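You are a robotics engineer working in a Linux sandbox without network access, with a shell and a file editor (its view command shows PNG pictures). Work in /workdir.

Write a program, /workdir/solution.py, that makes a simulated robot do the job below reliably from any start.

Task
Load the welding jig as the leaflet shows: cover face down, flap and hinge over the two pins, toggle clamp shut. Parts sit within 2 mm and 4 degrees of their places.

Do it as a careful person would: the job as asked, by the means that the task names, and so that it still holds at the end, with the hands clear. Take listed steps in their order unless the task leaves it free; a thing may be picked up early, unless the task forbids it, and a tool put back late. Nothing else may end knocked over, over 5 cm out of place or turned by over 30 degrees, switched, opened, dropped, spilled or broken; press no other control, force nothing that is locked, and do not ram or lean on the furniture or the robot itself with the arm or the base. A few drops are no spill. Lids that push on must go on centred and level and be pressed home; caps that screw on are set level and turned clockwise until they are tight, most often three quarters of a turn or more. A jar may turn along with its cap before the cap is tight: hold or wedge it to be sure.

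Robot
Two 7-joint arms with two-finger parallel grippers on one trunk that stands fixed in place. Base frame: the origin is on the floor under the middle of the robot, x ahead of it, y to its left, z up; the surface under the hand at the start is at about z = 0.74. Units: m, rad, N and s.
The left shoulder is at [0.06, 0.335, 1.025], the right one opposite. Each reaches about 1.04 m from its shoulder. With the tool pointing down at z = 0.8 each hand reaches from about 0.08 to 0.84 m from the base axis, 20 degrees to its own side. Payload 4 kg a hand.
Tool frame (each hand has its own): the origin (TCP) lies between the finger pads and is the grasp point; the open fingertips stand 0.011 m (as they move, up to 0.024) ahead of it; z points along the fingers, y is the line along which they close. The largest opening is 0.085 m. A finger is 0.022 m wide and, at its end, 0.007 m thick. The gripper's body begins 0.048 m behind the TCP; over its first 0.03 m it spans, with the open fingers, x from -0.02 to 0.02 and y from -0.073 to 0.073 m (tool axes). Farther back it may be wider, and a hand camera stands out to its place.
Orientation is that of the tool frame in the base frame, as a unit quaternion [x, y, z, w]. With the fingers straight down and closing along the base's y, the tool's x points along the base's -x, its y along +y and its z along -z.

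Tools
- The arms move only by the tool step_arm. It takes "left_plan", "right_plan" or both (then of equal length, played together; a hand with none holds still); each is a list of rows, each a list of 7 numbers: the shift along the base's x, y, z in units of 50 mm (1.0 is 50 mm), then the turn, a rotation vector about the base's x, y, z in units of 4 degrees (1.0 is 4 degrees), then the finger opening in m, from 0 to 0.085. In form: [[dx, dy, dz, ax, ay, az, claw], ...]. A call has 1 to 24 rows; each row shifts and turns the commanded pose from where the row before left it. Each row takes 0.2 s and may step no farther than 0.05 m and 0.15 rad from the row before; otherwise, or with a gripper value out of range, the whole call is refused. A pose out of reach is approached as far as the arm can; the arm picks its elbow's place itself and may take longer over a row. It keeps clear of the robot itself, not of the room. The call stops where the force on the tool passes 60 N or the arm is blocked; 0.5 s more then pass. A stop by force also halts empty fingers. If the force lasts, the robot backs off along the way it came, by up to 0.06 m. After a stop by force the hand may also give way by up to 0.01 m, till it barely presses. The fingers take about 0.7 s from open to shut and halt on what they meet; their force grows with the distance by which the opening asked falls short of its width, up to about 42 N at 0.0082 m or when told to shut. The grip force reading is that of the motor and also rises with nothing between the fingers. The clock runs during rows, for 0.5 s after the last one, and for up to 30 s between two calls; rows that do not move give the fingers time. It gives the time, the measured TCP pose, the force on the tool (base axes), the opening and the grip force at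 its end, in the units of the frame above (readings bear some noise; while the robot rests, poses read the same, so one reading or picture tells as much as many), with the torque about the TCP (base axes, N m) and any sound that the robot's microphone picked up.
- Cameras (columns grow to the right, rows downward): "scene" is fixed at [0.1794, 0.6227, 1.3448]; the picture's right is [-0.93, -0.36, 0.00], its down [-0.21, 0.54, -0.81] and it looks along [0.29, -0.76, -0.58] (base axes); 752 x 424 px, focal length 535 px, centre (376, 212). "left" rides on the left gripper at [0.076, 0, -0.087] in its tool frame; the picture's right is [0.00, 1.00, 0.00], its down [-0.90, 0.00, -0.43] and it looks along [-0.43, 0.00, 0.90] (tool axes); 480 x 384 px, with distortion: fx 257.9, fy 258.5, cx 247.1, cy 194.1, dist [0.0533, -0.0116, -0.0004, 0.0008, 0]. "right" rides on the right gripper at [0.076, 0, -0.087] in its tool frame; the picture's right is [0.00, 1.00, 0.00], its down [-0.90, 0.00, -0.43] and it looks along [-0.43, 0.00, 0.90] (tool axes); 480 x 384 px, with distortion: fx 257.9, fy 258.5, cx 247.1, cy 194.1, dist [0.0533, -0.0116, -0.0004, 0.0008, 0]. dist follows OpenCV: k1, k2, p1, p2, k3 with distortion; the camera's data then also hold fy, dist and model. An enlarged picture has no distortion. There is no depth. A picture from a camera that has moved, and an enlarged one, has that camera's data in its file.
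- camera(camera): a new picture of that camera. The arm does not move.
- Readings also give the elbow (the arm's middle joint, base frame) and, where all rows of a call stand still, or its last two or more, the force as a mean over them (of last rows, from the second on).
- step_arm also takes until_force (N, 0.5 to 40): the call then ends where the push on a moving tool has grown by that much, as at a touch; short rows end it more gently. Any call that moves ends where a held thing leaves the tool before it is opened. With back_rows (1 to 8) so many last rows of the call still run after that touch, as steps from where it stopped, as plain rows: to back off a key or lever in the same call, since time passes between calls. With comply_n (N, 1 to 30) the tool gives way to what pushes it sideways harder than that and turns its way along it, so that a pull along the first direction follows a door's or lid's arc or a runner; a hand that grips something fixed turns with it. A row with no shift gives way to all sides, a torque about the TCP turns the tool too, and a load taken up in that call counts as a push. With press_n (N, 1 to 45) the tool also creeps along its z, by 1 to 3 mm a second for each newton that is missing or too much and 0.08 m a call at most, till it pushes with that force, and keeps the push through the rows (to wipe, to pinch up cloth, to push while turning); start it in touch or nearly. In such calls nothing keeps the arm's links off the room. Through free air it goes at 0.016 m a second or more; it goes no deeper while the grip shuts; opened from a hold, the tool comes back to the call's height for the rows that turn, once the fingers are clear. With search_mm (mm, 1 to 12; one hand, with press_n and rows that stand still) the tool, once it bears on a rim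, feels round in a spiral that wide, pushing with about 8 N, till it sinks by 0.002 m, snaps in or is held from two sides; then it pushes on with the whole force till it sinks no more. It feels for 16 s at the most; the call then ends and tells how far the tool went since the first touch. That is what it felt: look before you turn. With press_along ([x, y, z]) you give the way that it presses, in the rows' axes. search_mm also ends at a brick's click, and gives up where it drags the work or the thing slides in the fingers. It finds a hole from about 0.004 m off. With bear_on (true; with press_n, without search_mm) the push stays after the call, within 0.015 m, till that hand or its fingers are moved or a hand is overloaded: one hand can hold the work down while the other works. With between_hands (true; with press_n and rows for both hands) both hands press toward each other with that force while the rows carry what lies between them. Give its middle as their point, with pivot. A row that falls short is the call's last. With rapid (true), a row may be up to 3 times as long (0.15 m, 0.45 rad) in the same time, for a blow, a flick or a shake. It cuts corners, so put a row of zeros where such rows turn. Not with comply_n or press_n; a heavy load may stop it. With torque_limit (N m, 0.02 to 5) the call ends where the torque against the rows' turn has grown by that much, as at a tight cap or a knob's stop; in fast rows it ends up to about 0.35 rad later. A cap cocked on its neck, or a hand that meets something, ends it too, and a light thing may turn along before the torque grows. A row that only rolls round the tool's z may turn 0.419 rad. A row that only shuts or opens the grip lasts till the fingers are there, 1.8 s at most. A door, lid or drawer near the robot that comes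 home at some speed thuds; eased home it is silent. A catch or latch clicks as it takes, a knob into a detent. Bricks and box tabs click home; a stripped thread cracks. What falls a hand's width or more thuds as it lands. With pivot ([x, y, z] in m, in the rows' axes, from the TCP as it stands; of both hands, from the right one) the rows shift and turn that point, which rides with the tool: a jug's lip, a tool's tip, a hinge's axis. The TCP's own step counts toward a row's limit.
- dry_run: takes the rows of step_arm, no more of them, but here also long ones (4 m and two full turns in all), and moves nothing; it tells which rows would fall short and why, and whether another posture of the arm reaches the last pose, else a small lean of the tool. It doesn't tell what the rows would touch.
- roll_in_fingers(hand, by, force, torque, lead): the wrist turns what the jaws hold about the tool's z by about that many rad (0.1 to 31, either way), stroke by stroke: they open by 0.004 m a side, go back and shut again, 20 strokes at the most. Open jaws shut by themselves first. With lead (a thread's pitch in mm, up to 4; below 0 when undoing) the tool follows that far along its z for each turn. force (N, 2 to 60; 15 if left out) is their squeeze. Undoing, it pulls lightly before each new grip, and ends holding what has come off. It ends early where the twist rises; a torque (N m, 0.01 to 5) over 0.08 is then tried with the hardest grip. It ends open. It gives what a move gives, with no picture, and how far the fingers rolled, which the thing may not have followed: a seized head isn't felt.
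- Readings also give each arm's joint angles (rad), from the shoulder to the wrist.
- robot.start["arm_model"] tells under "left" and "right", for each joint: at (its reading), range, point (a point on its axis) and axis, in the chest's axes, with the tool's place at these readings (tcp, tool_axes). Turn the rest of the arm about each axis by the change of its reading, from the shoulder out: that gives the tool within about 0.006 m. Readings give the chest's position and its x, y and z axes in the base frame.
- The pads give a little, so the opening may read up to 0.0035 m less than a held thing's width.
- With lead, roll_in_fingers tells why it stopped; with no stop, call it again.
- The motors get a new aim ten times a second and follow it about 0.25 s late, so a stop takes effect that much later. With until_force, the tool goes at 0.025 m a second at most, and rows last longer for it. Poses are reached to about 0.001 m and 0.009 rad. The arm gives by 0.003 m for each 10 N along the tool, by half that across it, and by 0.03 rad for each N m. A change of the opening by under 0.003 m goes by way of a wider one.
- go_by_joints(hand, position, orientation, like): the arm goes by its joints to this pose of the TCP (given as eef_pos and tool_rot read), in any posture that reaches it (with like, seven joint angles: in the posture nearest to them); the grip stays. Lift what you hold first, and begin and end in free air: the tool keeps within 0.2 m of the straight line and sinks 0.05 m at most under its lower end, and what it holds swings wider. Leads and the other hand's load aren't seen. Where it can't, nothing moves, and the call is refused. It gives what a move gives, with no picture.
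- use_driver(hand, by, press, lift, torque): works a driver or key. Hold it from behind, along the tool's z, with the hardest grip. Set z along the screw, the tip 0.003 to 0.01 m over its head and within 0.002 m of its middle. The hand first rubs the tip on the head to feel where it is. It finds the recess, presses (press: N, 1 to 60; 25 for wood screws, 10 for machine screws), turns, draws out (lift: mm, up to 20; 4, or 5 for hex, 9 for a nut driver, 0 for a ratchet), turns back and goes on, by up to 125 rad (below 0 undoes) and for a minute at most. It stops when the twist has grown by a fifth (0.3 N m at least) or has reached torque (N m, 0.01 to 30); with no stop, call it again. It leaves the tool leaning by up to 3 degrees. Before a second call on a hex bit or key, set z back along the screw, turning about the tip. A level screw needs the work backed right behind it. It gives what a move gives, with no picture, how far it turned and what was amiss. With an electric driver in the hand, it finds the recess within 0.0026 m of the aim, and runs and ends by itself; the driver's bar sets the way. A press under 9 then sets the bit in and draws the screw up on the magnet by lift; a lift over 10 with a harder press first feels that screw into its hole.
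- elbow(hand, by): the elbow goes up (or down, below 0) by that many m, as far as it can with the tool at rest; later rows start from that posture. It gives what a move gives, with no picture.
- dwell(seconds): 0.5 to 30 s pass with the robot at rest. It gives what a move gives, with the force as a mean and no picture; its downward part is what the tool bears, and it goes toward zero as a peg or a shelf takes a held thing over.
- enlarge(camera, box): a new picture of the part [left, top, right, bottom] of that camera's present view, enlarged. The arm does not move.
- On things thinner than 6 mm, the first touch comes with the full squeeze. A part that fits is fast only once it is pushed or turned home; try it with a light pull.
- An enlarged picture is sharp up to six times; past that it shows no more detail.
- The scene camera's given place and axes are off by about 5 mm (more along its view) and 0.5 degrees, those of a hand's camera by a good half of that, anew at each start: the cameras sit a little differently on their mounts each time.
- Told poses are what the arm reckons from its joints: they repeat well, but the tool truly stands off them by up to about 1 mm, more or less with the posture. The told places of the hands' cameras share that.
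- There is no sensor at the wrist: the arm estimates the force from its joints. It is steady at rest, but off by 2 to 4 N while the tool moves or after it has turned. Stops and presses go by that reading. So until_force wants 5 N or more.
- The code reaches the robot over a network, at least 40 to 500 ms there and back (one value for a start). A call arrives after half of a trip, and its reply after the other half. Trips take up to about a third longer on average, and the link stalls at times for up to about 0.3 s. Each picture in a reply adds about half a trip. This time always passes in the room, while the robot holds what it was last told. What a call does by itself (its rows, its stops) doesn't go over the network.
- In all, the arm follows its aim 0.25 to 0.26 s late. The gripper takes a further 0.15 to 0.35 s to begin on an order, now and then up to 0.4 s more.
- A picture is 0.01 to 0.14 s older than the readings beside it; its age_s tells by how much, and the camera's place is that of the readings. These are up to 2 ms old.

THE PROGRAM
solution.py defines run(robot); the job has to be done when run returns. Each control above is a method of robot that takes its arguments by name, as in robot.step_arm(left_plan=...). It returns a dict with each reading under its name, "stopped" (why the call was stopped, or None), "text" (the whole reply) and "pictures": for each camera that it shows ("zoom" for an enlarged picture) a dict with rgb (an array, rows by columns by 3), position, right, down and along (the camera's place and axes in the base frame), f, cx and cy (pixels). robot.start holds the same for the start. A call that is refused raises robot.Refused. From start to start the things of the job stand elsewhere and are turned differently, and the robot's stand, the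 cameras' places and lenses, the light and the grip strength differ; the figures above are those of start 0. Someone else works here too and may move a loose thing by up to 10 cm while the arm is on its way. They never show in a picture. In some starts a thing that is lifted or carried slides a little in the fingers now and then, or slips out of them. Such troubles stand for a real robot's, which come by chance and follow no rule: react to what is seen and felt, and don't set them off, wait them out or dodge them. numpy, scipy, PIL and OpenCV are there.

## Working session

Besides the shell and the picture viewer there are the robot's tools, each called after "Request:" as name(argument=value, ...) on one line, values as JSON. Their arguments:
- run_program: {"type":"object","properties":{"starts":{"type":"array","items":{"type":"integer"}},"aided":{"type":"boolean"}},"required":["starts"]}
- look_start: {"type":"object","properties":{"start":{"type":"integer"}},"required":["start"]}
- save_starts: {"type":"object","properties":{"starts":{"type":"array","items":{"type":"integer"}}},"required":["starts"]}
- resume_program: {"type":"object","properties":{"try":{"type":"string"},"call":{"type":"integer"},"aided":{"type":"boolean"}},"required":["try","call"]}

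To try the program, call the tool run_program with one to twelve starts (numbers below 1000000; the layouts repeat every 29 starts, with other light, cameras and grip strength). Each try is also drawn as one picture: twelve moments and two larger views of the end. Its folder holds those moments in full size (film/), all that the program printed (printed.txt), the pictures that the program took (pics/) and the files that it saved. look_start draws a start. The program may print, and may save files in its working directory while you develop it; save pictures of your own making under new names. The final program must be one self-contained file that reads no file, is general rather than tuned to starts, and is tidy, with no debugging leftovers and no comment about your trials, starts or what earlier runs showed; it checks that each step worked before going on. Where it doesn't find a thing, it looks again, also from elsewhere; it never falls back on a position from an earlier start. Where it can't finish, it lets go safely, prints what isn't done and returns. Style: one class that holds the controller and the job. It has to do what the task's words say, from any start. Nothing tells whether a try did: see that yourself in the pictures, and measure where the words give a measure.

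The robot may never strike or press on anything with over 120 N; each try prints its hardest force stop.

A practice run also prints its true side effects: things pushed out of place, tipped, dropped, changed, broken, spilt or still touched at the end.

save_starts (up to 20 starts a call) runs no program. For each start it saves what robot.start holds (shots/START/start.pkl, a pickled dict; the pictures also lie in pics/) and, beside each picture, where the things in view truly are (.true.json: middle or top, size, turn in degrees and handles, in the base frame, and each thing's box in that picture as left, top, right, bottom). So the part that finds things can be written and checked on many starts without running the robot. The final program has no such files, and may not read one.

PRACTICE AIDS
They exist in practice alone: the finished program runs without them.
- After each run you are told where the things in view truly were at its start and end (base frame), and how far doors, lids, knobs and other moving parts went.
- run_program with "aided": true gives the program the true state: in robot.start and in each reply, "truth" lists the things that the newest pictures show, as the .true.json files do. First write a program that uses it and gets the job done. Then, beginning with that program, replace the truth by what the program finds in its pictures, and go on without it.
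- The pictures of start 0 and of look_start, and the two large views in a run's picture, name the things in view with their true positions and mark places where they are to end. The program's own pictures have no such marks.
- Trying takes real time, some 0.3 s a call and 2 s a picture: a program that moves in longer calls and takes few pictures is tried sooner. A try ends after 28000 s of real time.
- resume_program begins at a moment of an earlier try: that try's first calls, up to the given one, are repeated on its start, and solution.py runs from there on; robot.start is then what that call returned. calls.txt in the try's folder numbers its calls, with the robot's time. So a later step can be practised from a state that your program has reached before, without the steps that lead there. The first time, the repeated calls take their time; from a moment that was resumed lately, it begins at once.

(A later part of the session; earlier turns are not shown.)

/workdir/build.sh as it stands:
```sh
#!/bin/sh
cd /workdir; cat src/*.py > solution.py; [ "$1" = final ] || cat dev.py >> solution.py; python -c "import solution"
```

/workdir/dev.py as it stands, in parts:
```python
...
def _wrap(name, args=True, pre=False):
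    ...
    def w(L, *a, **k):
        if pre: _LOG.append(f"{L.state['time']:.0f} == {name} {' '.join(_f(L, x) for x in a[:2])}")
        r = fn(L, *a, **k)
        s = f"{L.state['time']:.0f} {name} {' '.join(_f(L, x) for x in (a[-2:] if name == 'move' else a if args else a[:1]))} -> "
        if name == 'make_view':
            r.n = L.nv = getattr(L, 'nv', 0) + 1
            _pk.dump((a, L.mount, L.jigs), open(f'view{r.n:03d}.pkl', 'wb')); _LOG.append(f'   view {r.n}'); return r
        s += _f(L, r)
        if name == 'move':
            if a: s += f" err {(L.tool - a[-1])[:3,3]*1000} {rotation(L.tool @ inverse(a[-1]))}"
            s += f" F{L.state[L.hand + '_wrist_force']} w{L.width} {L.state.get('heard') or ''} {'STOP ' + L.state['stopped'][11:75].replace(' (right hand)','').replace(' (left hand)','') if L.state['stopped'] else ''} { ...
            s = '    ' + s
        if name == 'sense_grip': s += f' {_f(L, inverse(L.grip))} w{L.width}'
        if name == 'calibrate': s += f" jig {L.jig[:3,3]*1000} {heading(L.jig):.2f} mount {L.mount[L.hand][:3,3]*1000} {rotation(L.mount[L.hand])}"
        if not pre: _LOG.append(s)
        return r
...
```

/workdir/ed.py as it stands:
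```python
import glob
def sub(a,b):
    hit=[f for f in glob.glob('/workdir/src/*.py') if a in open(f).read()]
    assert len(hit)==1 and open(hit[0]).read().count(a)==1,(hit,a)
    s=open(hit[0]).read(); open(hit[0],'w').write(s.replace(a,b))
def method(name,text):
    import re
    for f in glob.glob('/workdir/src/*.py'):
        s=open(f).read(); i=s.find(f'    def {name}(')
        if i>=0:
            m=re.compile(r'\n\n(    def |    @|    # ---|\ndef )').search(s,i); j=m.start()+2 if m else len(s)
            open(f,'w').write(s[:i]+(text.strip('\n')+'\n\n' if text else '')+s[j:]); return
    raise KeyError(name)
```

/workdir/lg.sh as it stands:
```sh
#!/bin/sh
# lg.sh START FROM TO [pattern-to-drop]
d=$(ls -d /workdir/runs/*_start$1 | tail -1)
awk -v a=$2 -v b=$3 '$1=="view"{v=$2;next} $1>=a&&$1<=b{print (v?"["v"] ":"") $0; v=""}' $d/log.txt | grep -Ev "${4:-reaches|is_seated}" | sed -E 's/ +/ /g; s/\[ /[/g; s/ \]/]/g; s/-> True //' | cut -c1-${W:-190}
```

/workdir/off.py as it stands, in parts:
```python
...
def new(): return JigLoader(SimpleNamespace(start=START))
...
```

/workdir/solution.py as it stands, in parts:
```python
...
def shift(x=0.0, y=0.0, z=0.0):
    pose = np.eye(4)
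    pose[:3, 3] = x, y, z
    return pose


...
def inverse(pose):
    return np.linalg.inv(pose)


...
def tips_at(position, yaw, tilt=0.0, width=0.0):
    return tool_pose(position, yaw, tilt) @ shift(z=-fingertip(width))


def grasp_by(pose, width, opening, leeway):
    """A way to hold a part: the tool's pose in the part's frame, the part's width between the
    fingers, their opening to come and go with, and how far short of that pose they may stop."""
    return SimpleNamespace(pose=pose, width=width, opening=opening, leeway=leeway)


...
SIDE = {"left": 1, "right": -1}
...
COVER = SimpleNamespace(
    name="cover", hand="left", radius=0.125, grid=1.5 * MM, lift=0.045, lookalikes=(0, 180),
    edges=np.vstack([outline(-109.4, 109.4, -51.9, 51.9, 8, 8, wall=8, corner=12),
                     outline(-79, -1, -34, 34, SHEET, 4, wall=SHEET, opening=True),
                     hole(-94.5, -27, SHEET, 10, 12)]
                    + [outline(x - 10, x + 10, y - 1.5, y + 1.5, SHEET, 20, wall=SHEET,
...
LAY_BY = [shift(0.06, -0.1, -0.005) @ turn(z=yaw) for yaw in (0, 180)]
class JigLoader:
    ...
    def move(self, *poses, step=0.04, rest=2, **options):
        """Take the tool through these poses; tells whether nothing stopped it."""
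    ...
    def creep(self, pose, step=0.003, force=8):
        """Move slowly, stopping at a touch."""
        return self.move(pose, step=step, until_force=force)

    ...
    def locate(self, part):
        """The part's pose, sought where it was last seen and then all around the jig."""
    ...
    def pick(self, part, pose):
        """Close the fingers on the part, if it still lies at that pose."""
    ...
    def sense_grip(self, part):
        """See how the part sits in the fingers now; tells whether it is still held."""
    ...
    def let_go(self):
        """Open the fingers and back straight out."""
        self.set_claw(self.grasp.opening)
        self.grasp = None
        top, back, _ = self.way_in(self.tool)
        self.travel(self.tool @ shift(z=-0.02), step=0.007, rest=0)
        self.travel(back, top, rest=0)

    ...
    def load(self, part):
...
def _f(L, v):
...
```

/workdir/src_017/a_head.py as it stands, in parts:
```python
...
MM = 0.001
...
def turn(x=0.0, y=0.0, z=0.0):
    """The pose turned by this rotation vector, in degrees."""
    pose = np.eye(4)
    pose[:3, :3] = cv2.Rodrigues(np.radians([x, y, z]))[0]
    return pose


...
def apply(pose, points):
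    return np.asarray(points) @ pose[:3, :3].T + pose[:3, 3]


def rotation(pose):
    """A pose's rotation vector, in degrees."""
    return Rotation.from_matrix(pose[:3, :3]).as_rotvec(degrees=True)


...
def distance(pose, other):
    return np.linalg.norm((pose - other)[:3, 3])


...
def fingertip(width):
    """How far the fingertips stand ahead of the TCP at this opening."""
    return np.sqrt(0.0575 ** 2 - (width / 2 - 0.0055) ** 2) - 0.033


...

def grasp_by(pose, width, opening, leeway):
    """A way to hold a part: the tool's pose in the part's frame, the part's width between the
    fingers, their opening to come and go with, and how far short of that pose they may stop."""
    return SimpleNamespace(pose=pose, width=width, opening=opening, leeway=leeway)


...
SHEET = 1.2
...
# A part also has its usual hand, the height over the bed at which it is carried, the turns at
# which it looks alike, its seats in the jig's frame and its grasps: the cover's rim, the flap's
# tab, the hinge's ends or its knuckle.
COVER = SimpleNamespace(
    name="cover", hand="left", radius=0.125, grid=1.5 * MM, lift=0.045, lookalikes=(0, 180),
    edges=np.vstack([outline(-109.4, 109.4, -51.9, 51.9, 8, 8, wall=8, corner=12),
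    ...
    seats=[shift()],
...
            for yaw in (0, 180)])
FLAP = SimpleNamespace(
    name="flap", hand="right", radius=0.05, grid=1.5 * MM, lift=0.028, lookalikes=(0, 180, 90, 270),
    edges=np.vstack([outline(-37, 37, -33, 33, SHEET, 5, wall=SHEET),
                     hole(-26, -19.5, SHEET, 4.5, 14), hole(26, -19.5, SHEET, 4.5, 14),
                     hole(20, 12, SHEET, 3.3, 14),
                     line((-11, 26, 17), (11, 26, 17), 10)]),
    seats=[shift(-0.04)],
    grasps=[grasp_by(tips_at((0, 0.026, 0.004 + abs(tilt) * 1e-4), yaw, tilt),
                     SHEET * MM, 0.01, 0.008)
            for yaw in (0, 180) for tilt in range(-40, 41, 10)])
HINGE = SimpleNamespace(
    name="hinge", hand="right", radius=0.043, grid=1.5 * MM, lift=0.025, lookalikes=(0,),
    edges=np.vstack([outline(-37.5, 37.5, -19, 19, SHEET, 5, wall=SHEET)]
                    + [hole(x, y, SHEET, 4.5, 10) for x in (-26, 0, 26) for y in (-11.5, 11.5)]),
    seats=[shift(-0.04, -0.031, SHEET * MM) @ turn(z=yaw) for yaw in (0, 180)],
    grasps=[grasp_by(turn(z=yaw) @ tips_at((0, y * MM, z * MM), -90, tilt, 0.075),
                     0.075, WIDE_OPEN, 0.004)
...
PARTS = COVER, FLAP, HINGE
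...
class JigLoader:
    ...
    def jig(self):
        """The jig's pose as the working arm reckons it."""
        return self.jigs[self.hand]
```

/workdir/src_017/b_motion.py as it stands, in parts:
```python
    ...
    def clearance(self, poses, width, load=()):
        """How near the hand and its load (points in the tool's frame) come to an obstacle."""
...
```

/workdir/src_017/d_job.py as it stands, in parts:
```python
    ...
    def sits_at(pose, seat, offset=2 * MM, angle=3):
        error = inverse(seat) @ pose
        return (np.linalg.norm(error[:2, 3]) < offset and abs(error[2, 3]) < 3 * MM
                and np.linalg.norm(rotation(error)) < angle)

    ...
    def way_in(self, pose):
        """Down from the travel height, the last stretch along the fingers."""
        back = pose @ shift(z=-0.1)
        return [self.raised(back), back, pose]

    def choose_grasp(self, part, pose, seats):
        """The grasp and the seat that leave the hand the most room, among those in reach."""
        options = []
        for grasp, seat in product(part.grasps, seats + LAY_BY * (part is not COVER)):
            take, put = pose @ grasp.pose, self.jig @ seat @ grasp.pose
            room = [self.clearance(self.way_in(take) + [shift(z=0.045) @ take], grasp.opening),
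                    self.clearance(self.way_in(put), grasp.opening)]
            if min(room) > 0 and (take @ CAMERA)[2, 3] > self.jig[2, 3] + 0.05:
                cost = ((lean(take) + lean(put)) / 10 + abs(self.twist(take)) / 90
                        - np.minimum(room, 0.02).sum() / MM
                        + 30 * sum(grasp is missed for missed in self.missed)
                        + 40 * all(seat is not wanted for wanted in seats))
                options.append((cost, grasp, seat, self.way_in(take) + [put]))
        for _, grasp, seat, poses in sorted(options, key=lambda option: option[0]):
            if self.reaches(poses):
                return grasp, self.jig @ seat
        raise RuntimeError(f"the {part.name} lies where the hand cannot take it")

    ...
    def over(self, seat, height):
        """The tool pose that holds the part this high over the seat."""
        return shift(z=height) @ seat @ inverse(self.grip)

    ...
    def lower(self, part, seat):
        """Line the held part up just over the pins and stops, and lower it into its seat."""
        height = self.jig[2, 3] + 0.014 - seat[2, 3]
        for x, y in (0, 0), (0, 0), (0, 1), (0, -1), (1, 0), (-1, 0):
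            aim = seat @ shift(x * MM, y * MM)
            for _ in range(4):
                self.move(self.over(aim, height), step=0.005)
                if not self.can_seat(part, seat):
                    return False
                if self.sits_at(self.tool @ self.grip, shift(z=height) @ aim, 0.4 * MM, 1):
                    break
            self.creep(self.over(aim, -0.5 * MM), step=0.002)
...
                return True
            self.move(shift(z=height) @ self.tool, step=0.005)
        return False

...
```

View /workdir/v/a.png

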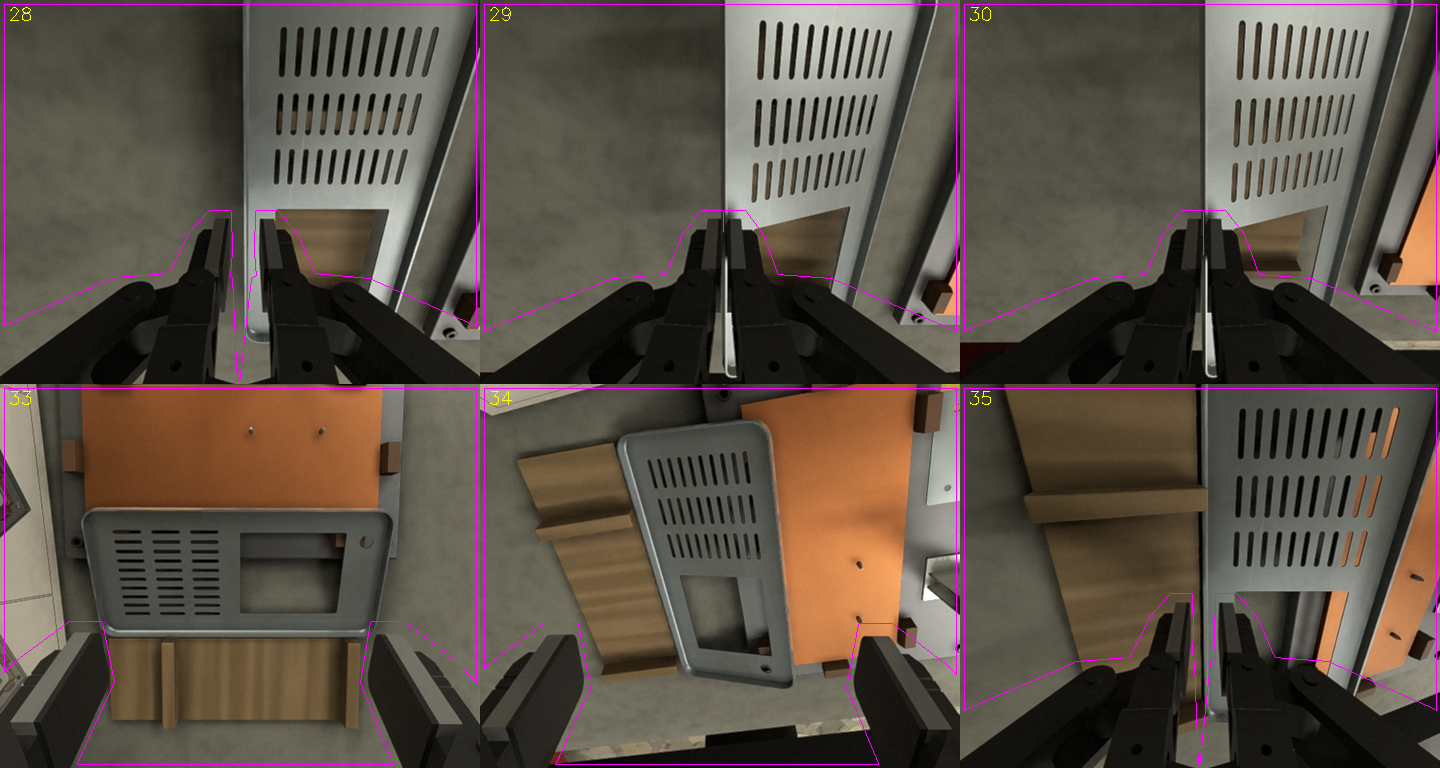

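```bash
cd /workdir && cat > mkres.py <<'E'
# mkres.py RUN_DIR VIEW HAND body.py  -> solution.py for resume_program
import sys,pickle,os,numpy as np
d,n,hand,body=sys.argv[1:5]
a,mount,jigs=pickle.load(open(f'runs/{d}/view{int(n):03d}.pkl','rb'))
os.system('./build.sh')
open('solution.py','a').write(f'''
def _work(self):
    r = self.robot
    pics = {{h: r.camera(camera=h)["pictures"][h] for h in SIDE}}
    r.start["pictures"] = pics
    self.state = r.dwell(seconds=0.5)
    self.mount = {{k: np.array(v) for k, v in { {k:v.tolist() for k,v in mount.items()} }.items()}}
    self.jigs = {{k: np.array(v) for k, v in { {k:v.tolist() for k,v in jigs.items()} }.items()}}
    self.hand = "{hand}"
    self.last_seen = dict(cover=self.jig @ shift(0, .175, .004), hinge=self.jig @ shift(.05, -.205), flap=self.jig @ LAY_BY[0])
'''+''.join('    '+l for l in open(body))+'\nJigLoader.work = _work\n')
E
cat > b1.py <<'E'
G=[grasp_by(tips_at((-0.014,0.043,-0.004),180,0,0.018),0.018,0.032,0.003), grasp_by(tips_at((-0.0945,0.02,-0.004),90,0,0.031),0.031,0.045,0.003), COVER.grasps[1], COVER.grasps[1]]
for g in G:
    pose=self.locate(COVER); self.grasp=g
    ok=self.pick(COVER,pose); print(ok,self.width,self.state['left_finger_force'])
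    t=self.tool
    self.move(shift(z=0.03)@t,step=0.01)
    for i in range(3):
        print('  ',self.sense_grip(COVER),_f(self,inverse(self.grip)),self.width); self.state=r.dwell(seconds=8)
    self.creep(t); self.let_go()
E
python mkres.py 017_start18 27 left b1.py
```

```text
(no output)
```

Request:
resume_program(try="runs/017_start18", call=71)

```text
start 18: the program ran to its end; ended at 384 s after 84 calls; force stops 0; side effects: none; picture: runs/018_start18/film.png
truly, at the start (base frame, m): pressed cover middle [0.481, 0.065, 0.764], turned 90.0 degrees; tabbed flap middle [0.479, -0.068, 0.764], turned 136.0 degrees; flat hinge middle [0.531, -0.315, 0.759], turned -90.0 degrees; toggle clamp middle [0.441, -0.215, 0.829], turned to 95.0 degrees (shut 0.0, open 95.0); water tube middle [0.563, -0.515, 0.783], turned -90.0 degrees; copper shank middle [0.639, -0.515, 0.783], turned -90.0 degrees; leaflet middle [0.722, -0.1, 0.873], turned -86.0 degrees; electrode cap middle [0.551, -0.605, 0.752], turned -90.0 degrees
truly, at the end (base frame, m): pressed cover middle [0.483, 0.064, 0.764], turned 89.0 degrees; tabbed flap middle [0.541, -0.211, 0.759], turned 90.0 degrees; flat hinge middle [0.531, -0.315, 0.759], turned -90.0 degrees; toggle clamp middle [0.441, -0.215, 0.829], turned to 95.0 degrees (shut 0.0, open 95.0); water tube middle [0.563, -0.515, 0.783], turned -90.0 degrees; copper shank middle [0.639, -0.515, 0.783], turned -90.0 degrees; electrode cap middle [0.551, -0.605, 0.752], turned -90.0 degrees
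truly, parts that move: toggle clamp turns from 0 (shut) to 95 (open) degrees: 95 at the start, 95 to 95 on the way, 95 at the end
True 0.0184 19.7
   True v<[-12.4  43.9  21. ] h-179.8 [0.2 0.9]> 0.0184
   True v<[-12.4  43.9  20.9] h-179.7 [0.3 1. ]> 0.0184
   True v<[-12.4  43.9  20.9] h-179.7 [0.4 1.1]> 0.0184
True 0.0307 18.9
   False v<[-94.   20.3  19.8] h90.3 [-0.2  0.1]> 0.0307
   False v<[-94.   20.3  19.8] h90.3 [-0.2  0.1]> 0.0307
   False v<[-94.   20.3  19.8] h90.3 [-0.2  0.1]> 0.0307
True 0.0012 13.4
   True v<[ 1.3 58.9 24.6] h-180.0 [18.9  1.2]> 0.0024
   True v<[ 1.3 58.8 24.6] h-179.9 [18.9  1.2]> 0.0024
   True v<[ 1.2 58.8 24.7] h-179.9 [18.9  1.2]> 0.0024
True 0.0012 13.3
   True v<[ 0.3 58.7 24.3] h-179.7 [18.5  0.3]> 0.0024
   True v<[ 0.3 58.5 24.4] h-179.6 [18.5  0.3]> 0.0024
   True v<[ 0.3 58.7 24.4] h-179.8 [18.6  0.3]> 0.0024
Not done: cover, flap, hinge, clamp
t384 cpu11 transfers [0, 0, 0] inspects 4 stops 0 lost 0 unreach 0
```

```bash
cd /workdir && python - <<'E'
from ed import *
sub('''def grasp_by(pose, width, opening, leeway):
    """A way to hold a part: the tool's pose in the part's frame, the part's width between the
    fingers, their opening to come and go with, and how far short of that pose they may stop."""
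    return SimpleNamespace(pose=pose, width=width, opening=opening, leeway=leeway)
''','''def grasp_by(tips, yaw, tilt, width, opening, leeway, weak=False):
    """A way to hold a part, in mm: where in its frame the fingertips go (z is that of their lower
    corner), its width between them, their opening to come with, and how far they may stop short."""
    position = np.add(tips, (0, 0, 11 * abs(np.sin(np.radians(tilt))))) * MM
    return SimpleNamespace(pose=tips_at(position, yaw, tilt, width * MM), width=width * MM,
                           opening=opening * MM, leeway=leeway * MM, weak=weak)
''')
sub('''    grasps=[grasp_by(tips_at((0, 0.0515, 0.3 * MM), yaw), SHEET * MM, 0.014, 0.004)
            for yaw in (0, 180)])''','''    grasps=[grasp_by((-15 - tilt / 10, side * 43, -5), 90 - 90 * way, way * tilt, 18, 32, 7)
            for side, way, tilt in product((1, -1), (1, -1), (0, 12, 24))]
    + [grasp_by((20, side * 51.5, 0.5), yaw, 0, SHEET, 14, 4, weak=True)
       for side, yaw in product((1, -1), (0, 180))])''')
sub('''    grasps=[grasp_by(tips_at((0, 0.026, 0.004 + abs(tilt) * 1e-4), yaw, tilt),
                     SHEET * MM, 0.01, 0.008)
            for yaw in (0, 180) for tilt in range(-40, 41, 10)])''','''    grasps=[grasp_by((0, 26, 3.5 - abs(tilt) / 20), yaw, tilt, SHEET, 10, 8)
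            for yaw, tilt in product((0, 180), range(-40, 41, 10))])''')
s=open('src/a_head.py').read(); i=s.index('    grasps=[grasp_by(turn(z=yaw)'); j=s.index('PARTS = ')
open('src/a_head.py','w').write(s[:i]+'''    grasps=[grasp_by((0, way * y, -1), -90 * way, -tilt, 75, 85, 4)
            for way in (1, -1) for tilt, y in ((0, 4), (10, 0), (20, -4), (30, -5))]
    + [grasp_by((x, 0, 0.7), yaw, 0, 5, 14, 3, weak=True)
       for x, yaw in product((0, -20, 20), (0, 180))])
'''+s[j:])
sub('''its grasps: the cover's rim, the flap's
# tab, the hinge's ends or its knuckle.''','''its grasps: the cover between window and
# rim or by the rim alone, the flap by its tab, the hinge by its ends or its knuckle.''')
sub('''                        + 30 * sum(grasp is missed for missed in self.missed)
                        + 40 * all(seat is not wanted for wanted in seats))
''','''                        + sum(25 * (distance(grasp.pose, missed.pose) < 0.02) + 20 * (grasp is missed)
                              for missed in self.missed)
                        + 40 * grasp.weak + 40 * all(seat is not wanted for wanted in seats))
''')
sub('''            self.creep(self.over(aim, -0.5 * MM), step=0.002)
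            if not self.sense_grip(part) or self.sits_at(self.tool @ self.grip, seat, angle=4):
''','''            # Fingertips that reach below the part touch down first; it sinks the rest when let go.
            tips = apply(inverse(self.grip), [(x, 0, fingertip(self.width)) for x in (-0.011, 0.011)])
            gap = max(-tips[:, 2].min(), 0)
            self.creep(self.over(aim, gap - 0.5 * MM), step=0.002)
            if (not self.sense_grip(part)
                    or self.sits_at(self.tool @ self.grip, shift(z=gap) @ seat, angle=4)):
''')
sub("lift=0.045","lift=0.032")
s=open('dev.py').read()
s=s.replace("{'UNREACH' if 'out of reach' in L.state['text'] else ''}","{'UNREACH ' + L.state['text'][max(L.state['text'].find('out of reach')-30,0):][:200].replace(chr(10),' ') if 'out of reach' in L.state['text'] else ''}")
s=s.replace("""        if name == 'calibrate'""","""        if name == 'pick': s += f" ff{L.state[L.hand + '_finger_force']}"
        if name == 'calibrate'""")
open('dev.py','w').write(s)
E
cat > t15.py <<'E'
from off import *
L=new(); L.jigs={'right':shift(0.43,0,0.756),'left':shift(0.43,0,0.756)}; L.reaches=lambda p:True
for th in PARTS:
    L.hand=th.hand
    print(th.name,[[round(L.clearance(L.way_in(L.jig@s@g.pose),g.opening)*1000) for g in th.grasps] for s in th.seats])
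E
python t15.py
```

```text
cover [[46, 50, 57, 46, 50, 57, -9, 0, 3, -9, 0, 3, 68, 68, -3, 15]]
flap [[44, 37, 33, 32, 32, 32, 33, 37, 44, 44, 37, 33, 32, 32, 32, 33, 37, 44]]
hinge [[6, 20, 26, 27, -11, -11, -11, -11, -11, -11, -11, -11, -11, -11], [-11, -11, -11, -11, 6, 20, 26, 27, -11, -11, -11, -11, -11, -11]]
```

```bash
cd /workdir && python - <<'E'
from ed import *
sub('''    grasps=[grasp_by((0, way * y, -1), -90 * way, -tilt, 75, 85, 4)
            for way in (1, -1) for tilt, y in ((0, 4), (10, 0), (20, -4), (30, -5))]
    + [grasp_by((x, 0, 0.7), yaw, 0, 5, 14, 3, weak=True)
       for x, yaw in product((0, -20, 20), (0, 180))])''','''    grasps=[grasp_by((0, way * y, -1.5), -90 * way, tilt, 75, 85, 4) for way in (1, -1)
            for tilt, y in ((25, 5), (10, 0), (-5, 3), (-15, -2), (-25, -5), (-35, -6))]
    + [grasp_by((0, 0, 0.7), yaw, tilt, 5, 14, 3, weak=True)
       for yaw, tilt in product((0, 180), range(-40, 41, 20))])''')
sub("np.minimum(room, 0.02)","np.minimum(room, 0.015)")
E
cat > t15.py <<'E'
from off import *
import collections
L=new(); L.jigs={'right':shift(0.43,0,0.756),'left':shift(0.43,0,0.756)}; L.reaches=lambda p:True
print([round(L.clearance(L.way_in(L.jig@HINGE.seats[0]@g.pose),g.opening)*1000) for g in HINGE.grasps])
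R=np.random.default_rng(0)
def tri(th,way,sp,tilt,yaw,n=60):
    c=collections.Counter(); L.hand=th.hand; bad=[]
    for i in range(n):
        k=R.integers(len(way)-1); t=R.random(); p=np.array(way[k])*t+np.array(way[k+1])*(1-t)+np.r_[R.normal(0,sp,2),0]
        a=R.uniform(0,6.3); T=R.uniform(0,tilt)
        pose=L.jig@shift(*p*MM)@turn(T*np.cos(a),T*np.sin(a))@turn(z=R.normal(0,yaw))
        if np.linalg.norm(apply(inverse(L.jig)@pose,th.edges[:,:3])[:,:2]-(-.04,-.088),axis=1).min()<0.01 or np.linalg.norm(p[:2]-(-40,-88))<40: continue
        try:
            g,s=L.choose_grasp(th,pose,th.seats); c[('weak' if g.weak else 'firm','layby' if s[0,3]>0.47 else 'seat')]+=1
        except RuntimeError: c['none']+=1; bad.append((np.rint(p),np.rint(rotation(pose))))
    print(th.name,dict(c),bad[:5])
tri(HINGE,[(50,-205,0),(40,-110,-3),(30,-20,3),(-40,-31,6)],5,20,15)
tri(HINGE,[(-40,-31,6),(-40,-31,6)],5,20,15)
tri(FLAP,[(-60,-210,-5),(-110,-150,-10),(-110,-20,3),(-40,0,6),(30,-20,3),(60,-100,-3)],8,25,180,100)
tri(COVER,[(0,175,0),(0,0,6)],5,20,6)
E
python t15.py
```

```text
[-11, -11, 14, 26, 26, 27, 17, -2, -11, -11, -11, -11, 12, -3, -11, -3, 12, 12, -3, -11, -3, 12]
hinge {('firm', 'seat'): 51, ('weak', 'seat'): 8, ('weak', 'layby'): 1} []
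hinge {('firm', 'seat'): 60} []
flap {('firm', 'seat'): 100} []
cover {('firm', 'seat'): 60} []
```

```bash
cd /workdir && ./build.sh; cp -r src src_019
```

```text
(no output)
```

Request:
run_program(starts=[18,22,23,24,25,26,27,28,2,4])

```text
start 18: the program ran to its end; ended at 128 s after 74 calls; force stops 0; side effects: none; picture: runs/019_start18/film.png
truly, at the start (base frame, m): pressed cover middle [0.481, 0.065, 0.764], turned 90.0 degrees; tabbed flap middle [0.479, -0.068, 0.764], turned 136.0 degrees; flat hinge middle [0.531, -0.315, 0.759], turned -90.0 degrees; toggle clamp middle [0.441, -0.215, 0.829], turned to 95.0 degrees (shut 0.0, open 95.0); water tube middle [0.563, -0.515, 0.783], turned -90.0 degrees; copper shank middle [0.639, -0.515, 0.783], turned -90.0 degrees; leaflet middle [0.722, -0.1, 0.873], turned -86.0 degrees; electrode cap middle [0.551, -0.605, 0.752], turned -90.0 degrees
truly, at the end (base frame, m): pressed cover middle [0.481, 0.065, 0.764], turned 90.0 degrees; tabbed flap middle [0.541, -0.211, 0.759], turned 90.0 degrees; flat hinge middle [0.531, -0.315, 0.759], turned -90.0 degrees; toggle clamp middle [0.441, -0.215, 0.829], turned to 95.0 degrees (shut 0.0, open 95.0); leaflet middle [0.722, -0.1, 0.873], turned -86.0 degrees; water tube middle [0.563, -0.515, 0.783], turned -90.0 degrees; copper shank middle [0.639, -0.515, 0.783], turned -90.0 degrees; electrode cap middle [0.551, -0.605, 0.752], turned -90.0 degrees
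truly, parts that move: toggle clamp turns from 0 (shut) to 95 (open) degrees: 95 at the start, 95 to 95 on the way, 95 at the end
Stopped: the right arm was blocked
Not done: cover, flap, hinge, clamp
t128 cpu6 transfers [0, 1, 0] inspects 2 stops 1 lost 0 unreach 5

start 22: the program ran to its end; ended at 309 s after 139 calls; force stops 0; side effects: none; picture: runs/019_start22/film.png
truly, at the start (base frame, m): pressed cover middle [0.431, 0.065, 0.764], turned 90.0 degrees; tabbed flap middle [0.369, -0.335, 0.764], turned 86.0 degrees; flat hinge middle [0.481, -0.315, 0.759], turned -90.0 degrees; water tube middle [0.513, -0.515, 0.783], turned -90.0 degrees; electrode cap middle [0.501, -0.605, 0.752], turned -90.0 degrees; copper shank middle [0.589, -0.515, 0.783], turned -90.0 degrees; leaflet middle [0.727, -0.126, 0.873], turned -97.0 degrees; toggle clamp middle [0.391, -0.215, 0.829], turned to 95.0 degrees (shut 0.0, open 95.0); leaflet middle [0.84, -0.67, 0.873], turned -90.0 degrees
truly, at the end (base frame, m): pressed cover middle [0.43, -0.11, 0.76], turned 90.0 degrees; tabbed flap middle [0.391, -0.11, 0.764], turned -90.0 degrees; flat hinge middle [0.391, -0.141, 0.76], turned -90.0 degrees; water tube middle [0.513, -0.515, 0.783], turned -90.0 degrees; copper shank middle [0.589, -0.515, 0.783], turned -90.0 degrees; toggle clamp middle [0.391, -0.151, 0.797], turned to 0.1 degrees (shut 0.0, open 95.0); electrode cap middle [0.501, -0.605, 0.752], turned -90.0 degrees
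truly, parts that move: toggle clamp turns from 0 (shut) to 95 (open) degrees: 95 at the start, 0.1 to 95 on the way, 0.1 at the end
The jig is loaded and clamped.
t308 cpu19 transfers [1, 1, 1] inspects 7 stops 0 lost 0 unreach 0

start 23: the program ran to its end; ended at 295 s after 160 calls; force stops 0; side effects: none; picture: runs/019_start23/film.png
truly, at the start (base frame, m): pressed cover middle [0.481, 0.115, 0.764], turned 90.0 degrees; tabbed flap middle [0.36, -0.288, 0.759], turned 92.0 degrees; flat hinge middle [0.531, -0.265, 0.759], turned -90.0 degrees; water tube middle [0.563, -0.465, 0.783], turned -90.0 degrees; copper shank middle [0.639, -0.465, 0.783], turned -90.0 degrees; electrode cap middle [0.551, -0.555, 0.752], turned -90.0 degrees; toggle clamp middle [0.441, -0.165, 0.829], turned to 95.0 degrees (shut 0.0, open 95.0); leaflet middle [0.89, -0.62, 0.873], turned -90.0 degrees; leaflet middle [0.77, 0.048, 0.873], turned -93.0 degrees
truly, at the end (base frame, m): pressed cover middle [0.481, -0.06, 0.76], turned 90.0 degrees; tabbed flap middle [0.441, -0.06, 0.764], turned -90.0 degrees; flat hinge middle [0.441, -0.091, 0.76], turned -90.0 degrees; water tube middle [0.563, -0.465, 0.783], turned -90.0 degrees; red work t-shirt middle [0.481, 0.609, 0.784], its own corners (two of the hem, then the upper outer ends) [[0.469, 0.678, 0.741], [0.473, 0.468, 0.749], [0.42, 0.555, 0.741], [0.43, 0.594, 0.741]], the middle of its top edge [0.408, 0.539, 0.741], 13% lying open; electrode cap middle [0.551, -0.555, 0.752], turned -90.0 degrees; copper shank middle [0.639, -0.465, 0.783], turned -90.0 degrees; toggle clamp middle [0.441, -0.101, 0.797], turned to 0.1 degrees (shut 0.0, open 95.0)
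truly, parts that move: toggle clamp turns from 0 (shut) to 95 (open) degrees: 95 at the start, 0.1 to 95 on the way, 0.1 at the end
The jig is loaded and clamped.
t295 cpu17 transfers [1, 2, 1] inspects 9 stops 0 lost 0 unreach 0

start 24: the program ran to its end; ended at 310 s after 146 calls; force stops 0; side effects: none; picture: runs/019_start24/film.png
truly, at the start (base frame, m): pressed cover middle [0.531, 0.165, 0.764], turned 90.0 degrees; tabbed flap middle [0.471, -0.164, 0.762], turned -14.0 degrees; flat hinge middle [0.581, -0.215, 0.759], turned -90.0 degrees; toggle clamp middle [0.491, -0.115, 0.829], turned to 95.0 degrees (shut 0.0, open 95.0); water tube middle [0.613, -0.415, 0.783], turned -90.0 degrees; electrode cap middle [0.601, -0.505, 0.752], turned -90.0 degrees
truly, at the end (base frame, m): pressed cover middle [0.532, -0.01, 0.76], turned 90.0 degrees; tabbed flap middle [0.491, -0.009, 0.764], turned -90.0 degrees; flat hinge middle [0.491, -0.041, 0.76], turned -90.0 degrees; water tube middle [0.613, -0.415, 0.783], turned -90.0 degrees; electrode cap middle [0.601, -0.505, 0.752], turned -90.0 degrees; red work t-shirt middle [0.53, 0.659, 0.784], its own corners (two of the hem, then the upper outer ends) [[0.519, 0.729, 0.741], [0.523, 0.518, 0.749], [0.469, 0.606, 0.741], [0.48, 0.644, 0.741]], the middle of its top edge [0.458, 0.589, 0.741], 13% lying open; copper shank middle [0.689, -0.415, 0.783], turned -90.0 degrees
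truly, parts that move: toggle clamp turns from 0 (shut) to 95 (open) degrees: 95 at the start, 0.1 to 95 on the way, 0.1 at the end
The jig is loaded and clamped.
t309 cpu23 transfers [1, 1, 1] inspects 7 stops 0 lost 0 unreach 0

start 25: the program ran to its end; ended at 65 s after 39 calls; force stops 0; side effects: none; picture: runs/019_start25/film.png
truly, at the start (base frame, m): pressed cover middle [0.531, 0.265, 0.764], turned 90.0 degrees; tabbed flap middle [0.372, -0.105, 0.748], turned -19.0 degrees; flat hinge middle [0.581, -0.115, 0.759], turned -90.0 degrees; toggle clamp middle [0.491, -0.015, 0.829], turned to 95.0 degrees (shut 0.0, open 95.0); water tube middle [0.613, -0.315, 0.783], turned -90.0 degrees; copper shank middle [0.689, -0.315, 0.783], turned -90.0 degrees; electrode cap middle [0.601, -0.405, 0.752], turned -90.0 degrees; leaflet middle [0.807, 0.142, 0.873], turned -89.0 degrees
truly, at the end (base frame, m): pressed cover middle [0.531, 0.265, 0.764], turned 90.0 degrees; tabbed flap middle [0.372, -0.105, 0.748], turned -19.0 degrees; flat hinge middle [0.581, -0.115, 0.759], turned -90.0 degrees; toggle clamp middle [0.491, -0.015, 0.829], turned to 95.0 degrees (shut 0.0, open 95.0); leaflet middle [0.807, 0.142, 0.873], turned -89.0 degrees
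truly, parts that move: toggle clamp turns from 0 (shut) to 95 (open) degrees: 95 at the start, 95 to 95 on the way, 95 at the end
Stopped: the views of the jig do not agree
Not done: cover, flap, hinge, clamp
t65 cpu5 transfers [0, 0, 0] inspects 0 stops 0 lost 0 unreach 11

start 26: the program ran to its end; ended at 1120 s after 613 calls; force stops 0; side effects: none; picture: runs/019_start26/film.png
truly, at the start (base frame, m): pressed cover middle [0.431, 0.165, 0.764], turned 90.0 degrees; tabbed flap middle [0.264, -0.191, 0.748], turned -109.0 degrees; flat hinge middle [0.481, -0.215, 0.759], turned -90.0 degrees; toggle clamp middle [0.391, -0.115, 0.829], turned to 95.0 degrees (shut 0.0, open 95.0); water tube middle [0.513, -0.415, 0.783], turned -90.0 degrees; copper shank middle [0.589, -0.415, 0.783], turned -90.0 degrees; leaflet middle [0.682, 0.086, 0.873], turned -97.0 degrees; electrode cap middle [0.501, -0.505, 0.752], turned -90.0 degrees
truly, at the end (base frame, m): pressed cover middle [0.431, -0.01, 0.76], turned 90.0 degrees; tabbed flap middle [0.39, -0.01, 0.764], turned -90.0 degrees; flat hinge middle [0.391, -0.041, 0.76], turned 90.0 degrees; water tube middle [0.513, -0.415, 0.783], turned -90.0 degrees; electrode cap middle [0.501, -0.505, 0.752], turned -90.0 degrees; copper shank middle [0.589, -0.415, 0.783], turned -90.0 degrees; red work t-shirt middle [0.43, 0.659, 0.784], its own corners (two of the hem, then the upper outer ends) [[0.419, 0.729, 0.741], [0.423, 0.518, 0.749], [0.369, 0.606, 0.741], [0.38, 0.644, 0.741]], the middle of its top edge [0.358, 0.589, 0.741], 13% lying open; toggle clamp middle [0.391, -0.115, 0.829], turned to 95.0 degrees (shut 0.0, open 95.0)
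truly, parts that move: toggle clamp turns from 0 (shut) to 95 (open) degrees: 95 at the start, 95 to 95 on the way, 95 at the end
Stopped: the hinge could not be seated
Not done: hinge, clamp
t1120 cpu39 transfers [3, 3, 10] inspects 23 stops 39 lost 4 unreach 0

start 27: the program ran to its end; ended at 329 s after 170 calls; force stops 0; side effects: none; picture: runs/019_start27/film.png
truly, at the start (base frame, m): pressed cover middle [0.431, 0.165, 0.764], turned 90.0 degrees; tabbed flap middle [0.279, -0.079, 0.755], turned -177.0 degrees; flat hinge middle [0.481, -0.215, 0.759], turned -90.0 degrees; toggle clamp middle [0.391, -0.115, 0.829], turned to 95.0 degrees (shut 0.0, open 95.0); water tube middle [0.513, -0.415, 0.783], turned -90.0 degrees; copper shank middle [0.589, -0.415, 0.783], turned -90.0 degrees; leaflet middle [0.701, 0.039, 0.873], turned -98.0 degrees; electrode cap middle [0.501, -0.505, 0.752], turned -90.0 degrees
truly, at the end (base frame, m): pressed cover middle [0.431, -0.009, 0.76], turned 90.0 degrees; tabbed flap middle [0.391, -0.01, 0.764], turned -91.0 degrees; flat hinge middle [0.391, -0.041, 0.76], turned -90.0 degrees; water tube middle [0.513, -0.415, 0.783], turned -90.0 degrees; electrode cap middle [0.501, -0.505, 0.752], turned -90.0 degrees; copper shank middle [0.589, -0.415, 0.783], turned -90.0 degrees; toggle clamp middle [0.391, -0.051, 0.797], turned to 0.1 degrees (shut 0.0, open 95.0)
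truly, parts that move: toggle clamp turns from 0 (shut) to 95 (open) degrees: 95 at the start, 0.1 to 95 on the way, 0.1 at the end
The jig is loaded and clamped.
t329 cpu25 transfers [2, 1, 1] inspects 9 stops 1 lost 1 unreach 0

start 28: the program ran to its end; ended at 355 s after 217 calls; force stops 0; side effects: none; picture: runs/019_start28/film.png
truly, at the start (base frame, m): pressed cover middle [0.431, 0.165, 0.764], turned 90.0 degrees; tabbed flap middle [0.448, 0.035, 0.764], turned -55.0 degrees; flat hinge middle [0.481, -0.215, 0.759], turned -90.0 degrees; toggle clamp middle [0.391, -0.115, 0.829], turned to 95.0 degrees (shut 0.0, open 95.0); water tube middle [0.513, -0.415, 0.783], turned -90.0 degrees; copper shank middle [0.589, -0.415, 0.783], turned -90.0 degrees; leaflet middle [0.707, -0.029, 0.873], turned -79.0 degrees; electrode cap middle [0.501, -0.505, 0.752], turned -90.0 degrees
truly, at the end (base frame, m): pressed cover middle [0.431, -0.01, 0.76], turned 90.0 degrees; tabbed flap middle [0.39, -0.01, 0.764], turned -90.0 degrees; flat hinge middle [0.391, -0.041, 0.76], turned -90.0 degrees; water tube middle [0.513, -0.415, 0.783], turned -90.0 degrees; electrode cap middle [0.501, -0.505, 0.752], turned -90.0 degrees; copper shank middle [0.589, -0.415, 0.783], turned -90.0 degrees; toggle clamp middle [0.391, -0.051, 0.797], turned to 0.1 degrees (shut 0.0, open 95.0)
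truly, parts that move: toggle clamp turns from 0 (shut) to 95 (open) degrees: 95 at the start, 0.1 to 95 on the way, 0.1 at the end
The jig is loaded and clamped.
t355 cpu23 transfers [2, 3, 1] inspects 10 stops 1 lost 0 unreach 0

start 2: the program ran to its end; ended at 306 s after 160 calls; force stops 0; side effects: none; picture: runs/019_start2/film.png
truly, at the start (base frame, m): pressed cover middle [0.431, 0.165, 0.764], turned 90.0 degrees; tabbed flap middle [0.342, -0.141, 0.759], turned 125.0 degrees; flat hinge middle [0.481, -0.215, 0.759], turned -90.0 degrees; toggle clamp middle [0.391, -0.115, 0.829], turned to 95.0 degrees (shut 0.0, open 95.0); water tube middle [0.513, -0.415, 0.783], turned -90.0 degrees; copper shank middle [0.589, -0.415, 0.783], turned -90.0 degrees; leaflet middle [0.717, -0.043, 0.873], turned -91.0 degrees; electrode cap middle [0.501, -0.505, 0.752], turned -90.0 degrees
truly, at the end (base frame, m): pressed cover middle [0.431, -0.01, 0.76], turned 90.0 degrees; tabbed flap middle [0.391, -0.01, 0.764], turned -90.0 degrees; flat hinge middle [0.391, -0.041, 0.76], turned -90.0 degrees; water tube middle [0.513, -0.415, 0.783], turned -90.0 degrees; electrode cap middle [0.501, -0.505, 0.752], turned -90.0 degrees; copper shank middle [0.589, -0.415, 0.783], turned -90.0 degrees; red work t-shirt middle [0.43, 0.659, 0.784], its own corners (two of the hem, then the upper outer ends) [[0.419, 0.729, 0.741], [0.423, 0.518, 0.749], [0.369, 0.606, 0.741], [0.38, 0.644, 0.741]], the middle of its top edge [0.358, 0.589, 0.741], 13% lying open; toggle clamp middle [0.391, -0.051, 0.797], turned to 0.1 degrees (shut 0.0, open 95.0)
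truly, parts that move: toggle clamp turns from 0 (shut) to 95 (open) degrees: 95 at the start, 0.1 to 95 on the way, 0.1 at the end
The jig is loaded and clamped.
t306 cpu23 transfers [2, 1, 1] inspects 8 stops 1 lost 0 unreach 0

start 4: the program ran to its end; ended at 250 s after 148 calls; force stops 0; side effects: none; picture: runs/019_start4/film.png
truly, at the start (base frame, m): pressed cover middle [0.481, 0.215, 0.764], turned 90.0 degrees; tabbed flap middle [0.343, -0.186, 0.748], turned 1.0 degrees; flat hinge middle [0.531, -0.165, 0.759], turned -90.0 degrees; toggle clamp middle [0.441, -0.065, 0.829], turned to 95.0 degrees (shut 0.0, open 95.0); water tube middle [0.563, -0.365, 0.783], turned -90.0 degrees; copper shank middle [0.639, -0.365, 0.783], turned -90.0 degrees; electrode cap middle [0.551, -0.455, 0.752], turned -90.0 degrees; leaflet middle [0.788, 0.105, 0.873], turned -94.0 degrees
truly, at the end (base frame, m): pressed cover middle [0.481, 0.04, 0.76], turned 90.0 degrees; tabbed flap middle [0.441, 0.04, 0.764], turned -90.0 degrees; flat hinge middle [0.441, 0.009, 0.76], turned -90.0 degrees; water tube middle [0.563, -0.365, 0.783], turned -90.0 degrees; electrode cap middle [0.551, -0.455, 0.752], turned -90.0 degrees; copper shank middle [0.639, -0.365, 0.783], turned -90.0 degrees; red work t-shirt middle [0.48, 0.709, 0.784], its own corners (two of the hem, then the upper outer ends) [[0.469, 0.779, 0.741], [0.473, 0.568, 0.749], [0.419, 0.656, 0.741], [0.43, 0.694, 0.741]], the middle of its top edge [0.408, 0.639, 0.741], 13% lying open
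truly, parts that move: toggle clamp turns from 0 (shut) to 95 (open) degrees: 95 at the start, 0.1 to 95 on the way, 0.1 at the end
The jig is loaded and clamped.
t250 cpu10 transfers [1, 1, 1] inspects 7 stops 0 lost 0 unreach 0
```

```bash
cd /workdir && W=330 ./lg.sh 18 105 135 'reaches|best_fit|route|choose|== ' | tail -9; W=330 ./lg.sh 25 0 66 'reaches|best_fit|route|choose|== ' | awk '/UNREACH/&&n++<3{print;next}{print substr($0,1,130)}' | tail -17
```

```text
110 sense_grip flap v<[3.8 26.8 32.6] h0.4 [-2.7 9.9]> w0.0012
 114 move F[0.5, 1.3, 0.6] w0.01 
 115 move Jv<[53.3 -127.8 48.7] h-179.8 [-2.8 10.1]> err [-0.8 0.5 -1.9] [-0. -0.1 -0.] F[-0.4, 1.3, 0.2] w0.01 
 116 move Jv<[39.3 -131.6 127.4] h-179.8 [-2.8 10.1]> Jv<[39.3 -131.6 160.] h-179.8 [-2.8 10.1]> err [0. -0.3 0.3] [-0. -0.1 -0.] F[-1.0, 2.4, 0.3] w0.01 
 118 move Jv<[119.9 -89.4 160.] h-169.8 [-0. -5.]> err [-39.7 -23.1 -3.] [3.5 -8. -3.4] F[-16.1, -10.9, 0.1] w0.0848 UNREACH , -0.2519, 1.3798] right hand out of reach, approached as far as the arm can: row 3 (row 3: the arm would meet the other arm; short by 0.016 m and 0.052 rad) right joints allow a turn about the tool's
[24] 122 move Jv<[60.5 -115.5 160.] h-89.8 [0. 20.]> err [28.7 -1. -15.8] [-3.7 6.7 -7.9] F[46.7, 4.0, 12.0] w0.0852 
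122 inspect flap J<[60.5 -100. -3.9] h179.9 [-0.1 -0.]> 0.025 -> (0.8963, J<[60.5 -99.8 -5.3] h-179.9 [2. -1.1]>)
 125 move Jv<[89.2 -116.4 294.4] h-97.9 [-6.3 15.9]> Jv<[-100.1 -310.2 294.4] h-89.8 [-0. -0.]> -> False err [170.2 201.7 -105.6] [14.1 18.9 -5.8] F[3.3, 2.0, -13.4] w0.0852 STOP row 5: the arm was blocked (hand on the other arm); UNREACH 488, -0.342, 1.33] right hand out of reach, approached as far as the arm can: row 4 (row 4:
 128 move Jv<[69.5 -108. 294.4] h-93.4 [-19.3 13.5]> Jv<[-100.1 -310.2 294.4] h-89.8 [-0. -0.]> err [0.3 -1.3 2.2] [0.4 -2.7 0.6] F[1.0, -0.8, -0.2] w0.0852 
 43 move Jv<[40. 25. 160.] h180.0 [-0. -0.]> err [-0.2 -0.8 -2.5] [0.2 -0.1 0.3] F[0.3, 0.1, -0.1] w0.0 
43 feel_bed (v2, v3, v4) -> 0.7558
43 calibrate (v2, v3, v4, v5, v6, v7) -> None jig [531.2 89.1 755.8] 0.09 mount [-2.6 0.1 -4.5] [-0.1 -0. 0.]
 48 move Jv<[39.8 24.2 294.2] h-179.7 [-0.2 0.1]> Jv<[-152.1 -508.9 294.2] h-90.1 [-0. -0.]> err [190.9 533.3 -41.6] [0.5 -0.2 -89.9] F[1.2, -0.6, -0.9] w0.0847 UNREACH , -0.0831, 1.2019] right hand out of reach, approached as far as the arm can: row 3 (row 3: joint 4 at its end (1 is at the shoulder); short by 0.007 m and 0.0 r
 51 move Jv<[-20. 25. 270.] h180.0 [-0. -0.]> err [-19.8 49. 4.9] [-1.5 -2. -10.5] F[-8.0, 13.1, 1.0] w0.0853 UNREACH 019, 0.292, 1.4189] left hand out of reach, approached as far as the arm can: row 11 (row 11: the arm would meet the other arm; short by 0.02 m and 0.087 rad) right_eef_pos: [0.579, 0.1051, 1.0086] ri
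[8] 52 move Jv<[-20. 25. 270.] h90.0 [0. -0.]> err [-19.3 49.3 4.6] [-2.9 -0.1 79.] F[-8.4, 14.0, 0.4] w0.0853 UNREACH 32, 0.2931, 1.4191] left hand out of reach, approached as far as the arm can: row 1 (row 1: the arm would meet the other arm; short by 0.004 m and 0.105 rad) right_eef_pos: [0.5797, 0.1055, 1.0084] ri
[9] 54 move Jv<[-20. 25. 270.] h10.0 [0. -0.]> err [-19.3 49.2 4.7] [-3. 2.3 159.1] F[-8.6, 14.1, 0.5] w0.0853 UNREACH 019, 0.2931
[10] 55 move Jv<[-20. 25. 150.] h10.0 [0. -0.]> err [-19.3 49.2 124.7] [-3. 2.3 159.1] F[-8.6, 14.2, 0.5] w0.0853 UNREACH 019, 0.2
[11] 56 move Jv<[-20. 25. 150.] h90.0 [0. -0.]> err [-19.3 49.2 124.7] [-2.9 -0.1 79.1] F[-8.5, 14.2, 0.9] w0.0853 UNREACH 019, 0.
[12] 57 move Jv<[-20. 25. 150.] h180.0 [-0. -0.]> err [-19.3 49.2 124.7] [-1.8 -2. -10.9] F[-8.6, 14.2, 0.8] w0.0853 UNREACH 019, 
[13] 57 calibrate (v8, v9, v10, v11, v12, v13) -> None jig [528.4 90.8 755.8] 0.01 mount [-0.1 0. -1.8] [0. -0.1 -0.]
 59 move Jv<[-85. 25. 160.] h180.0 [-0. -0.]> Jv<[-85. 25. 49.2] h180.0 [-0. -0.]> err [48.7 47.7 225.3] [-1.8 -2.1 -10.8] F[-6.0,
 63 move Jv<[-85. 25. 21.2] h180.0 [-0. -0.]> err [48.6 47.8 253.4] [-1.8 -2.2 -10.7] F[-6.6, 13.5, 2.0] w0.0 UNREACH 019, 0.2931,
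 64 move Jv<[-85. 25. 160.] h180.0 [-0. -0.]> err [48.6 47.8 114.7] [-1.8 -2.2 -10.7] F[-6.6, 13.5, 2.0] w0.0 UNREACH 019, 0.2931,
64 feel_bed (v8, v9, v10) -> 1.006
64 calibrate (v8, v9, v10, v11, v12, v13) -> None jig [559.1 161.4 1006.2] -0.02 mount [0.5 0.5 -23.4] [0. -0.1 -0.1]
 65 move Jv<[-67.1 2.2 43.8] h169.3 [1.6 2.3]> Jv<[-179.2 258.6 43.8] h90.0 [-0. -0.]> err [112.3 -256.8 -17.9] [-2.5 -0.2 79.2] F
```

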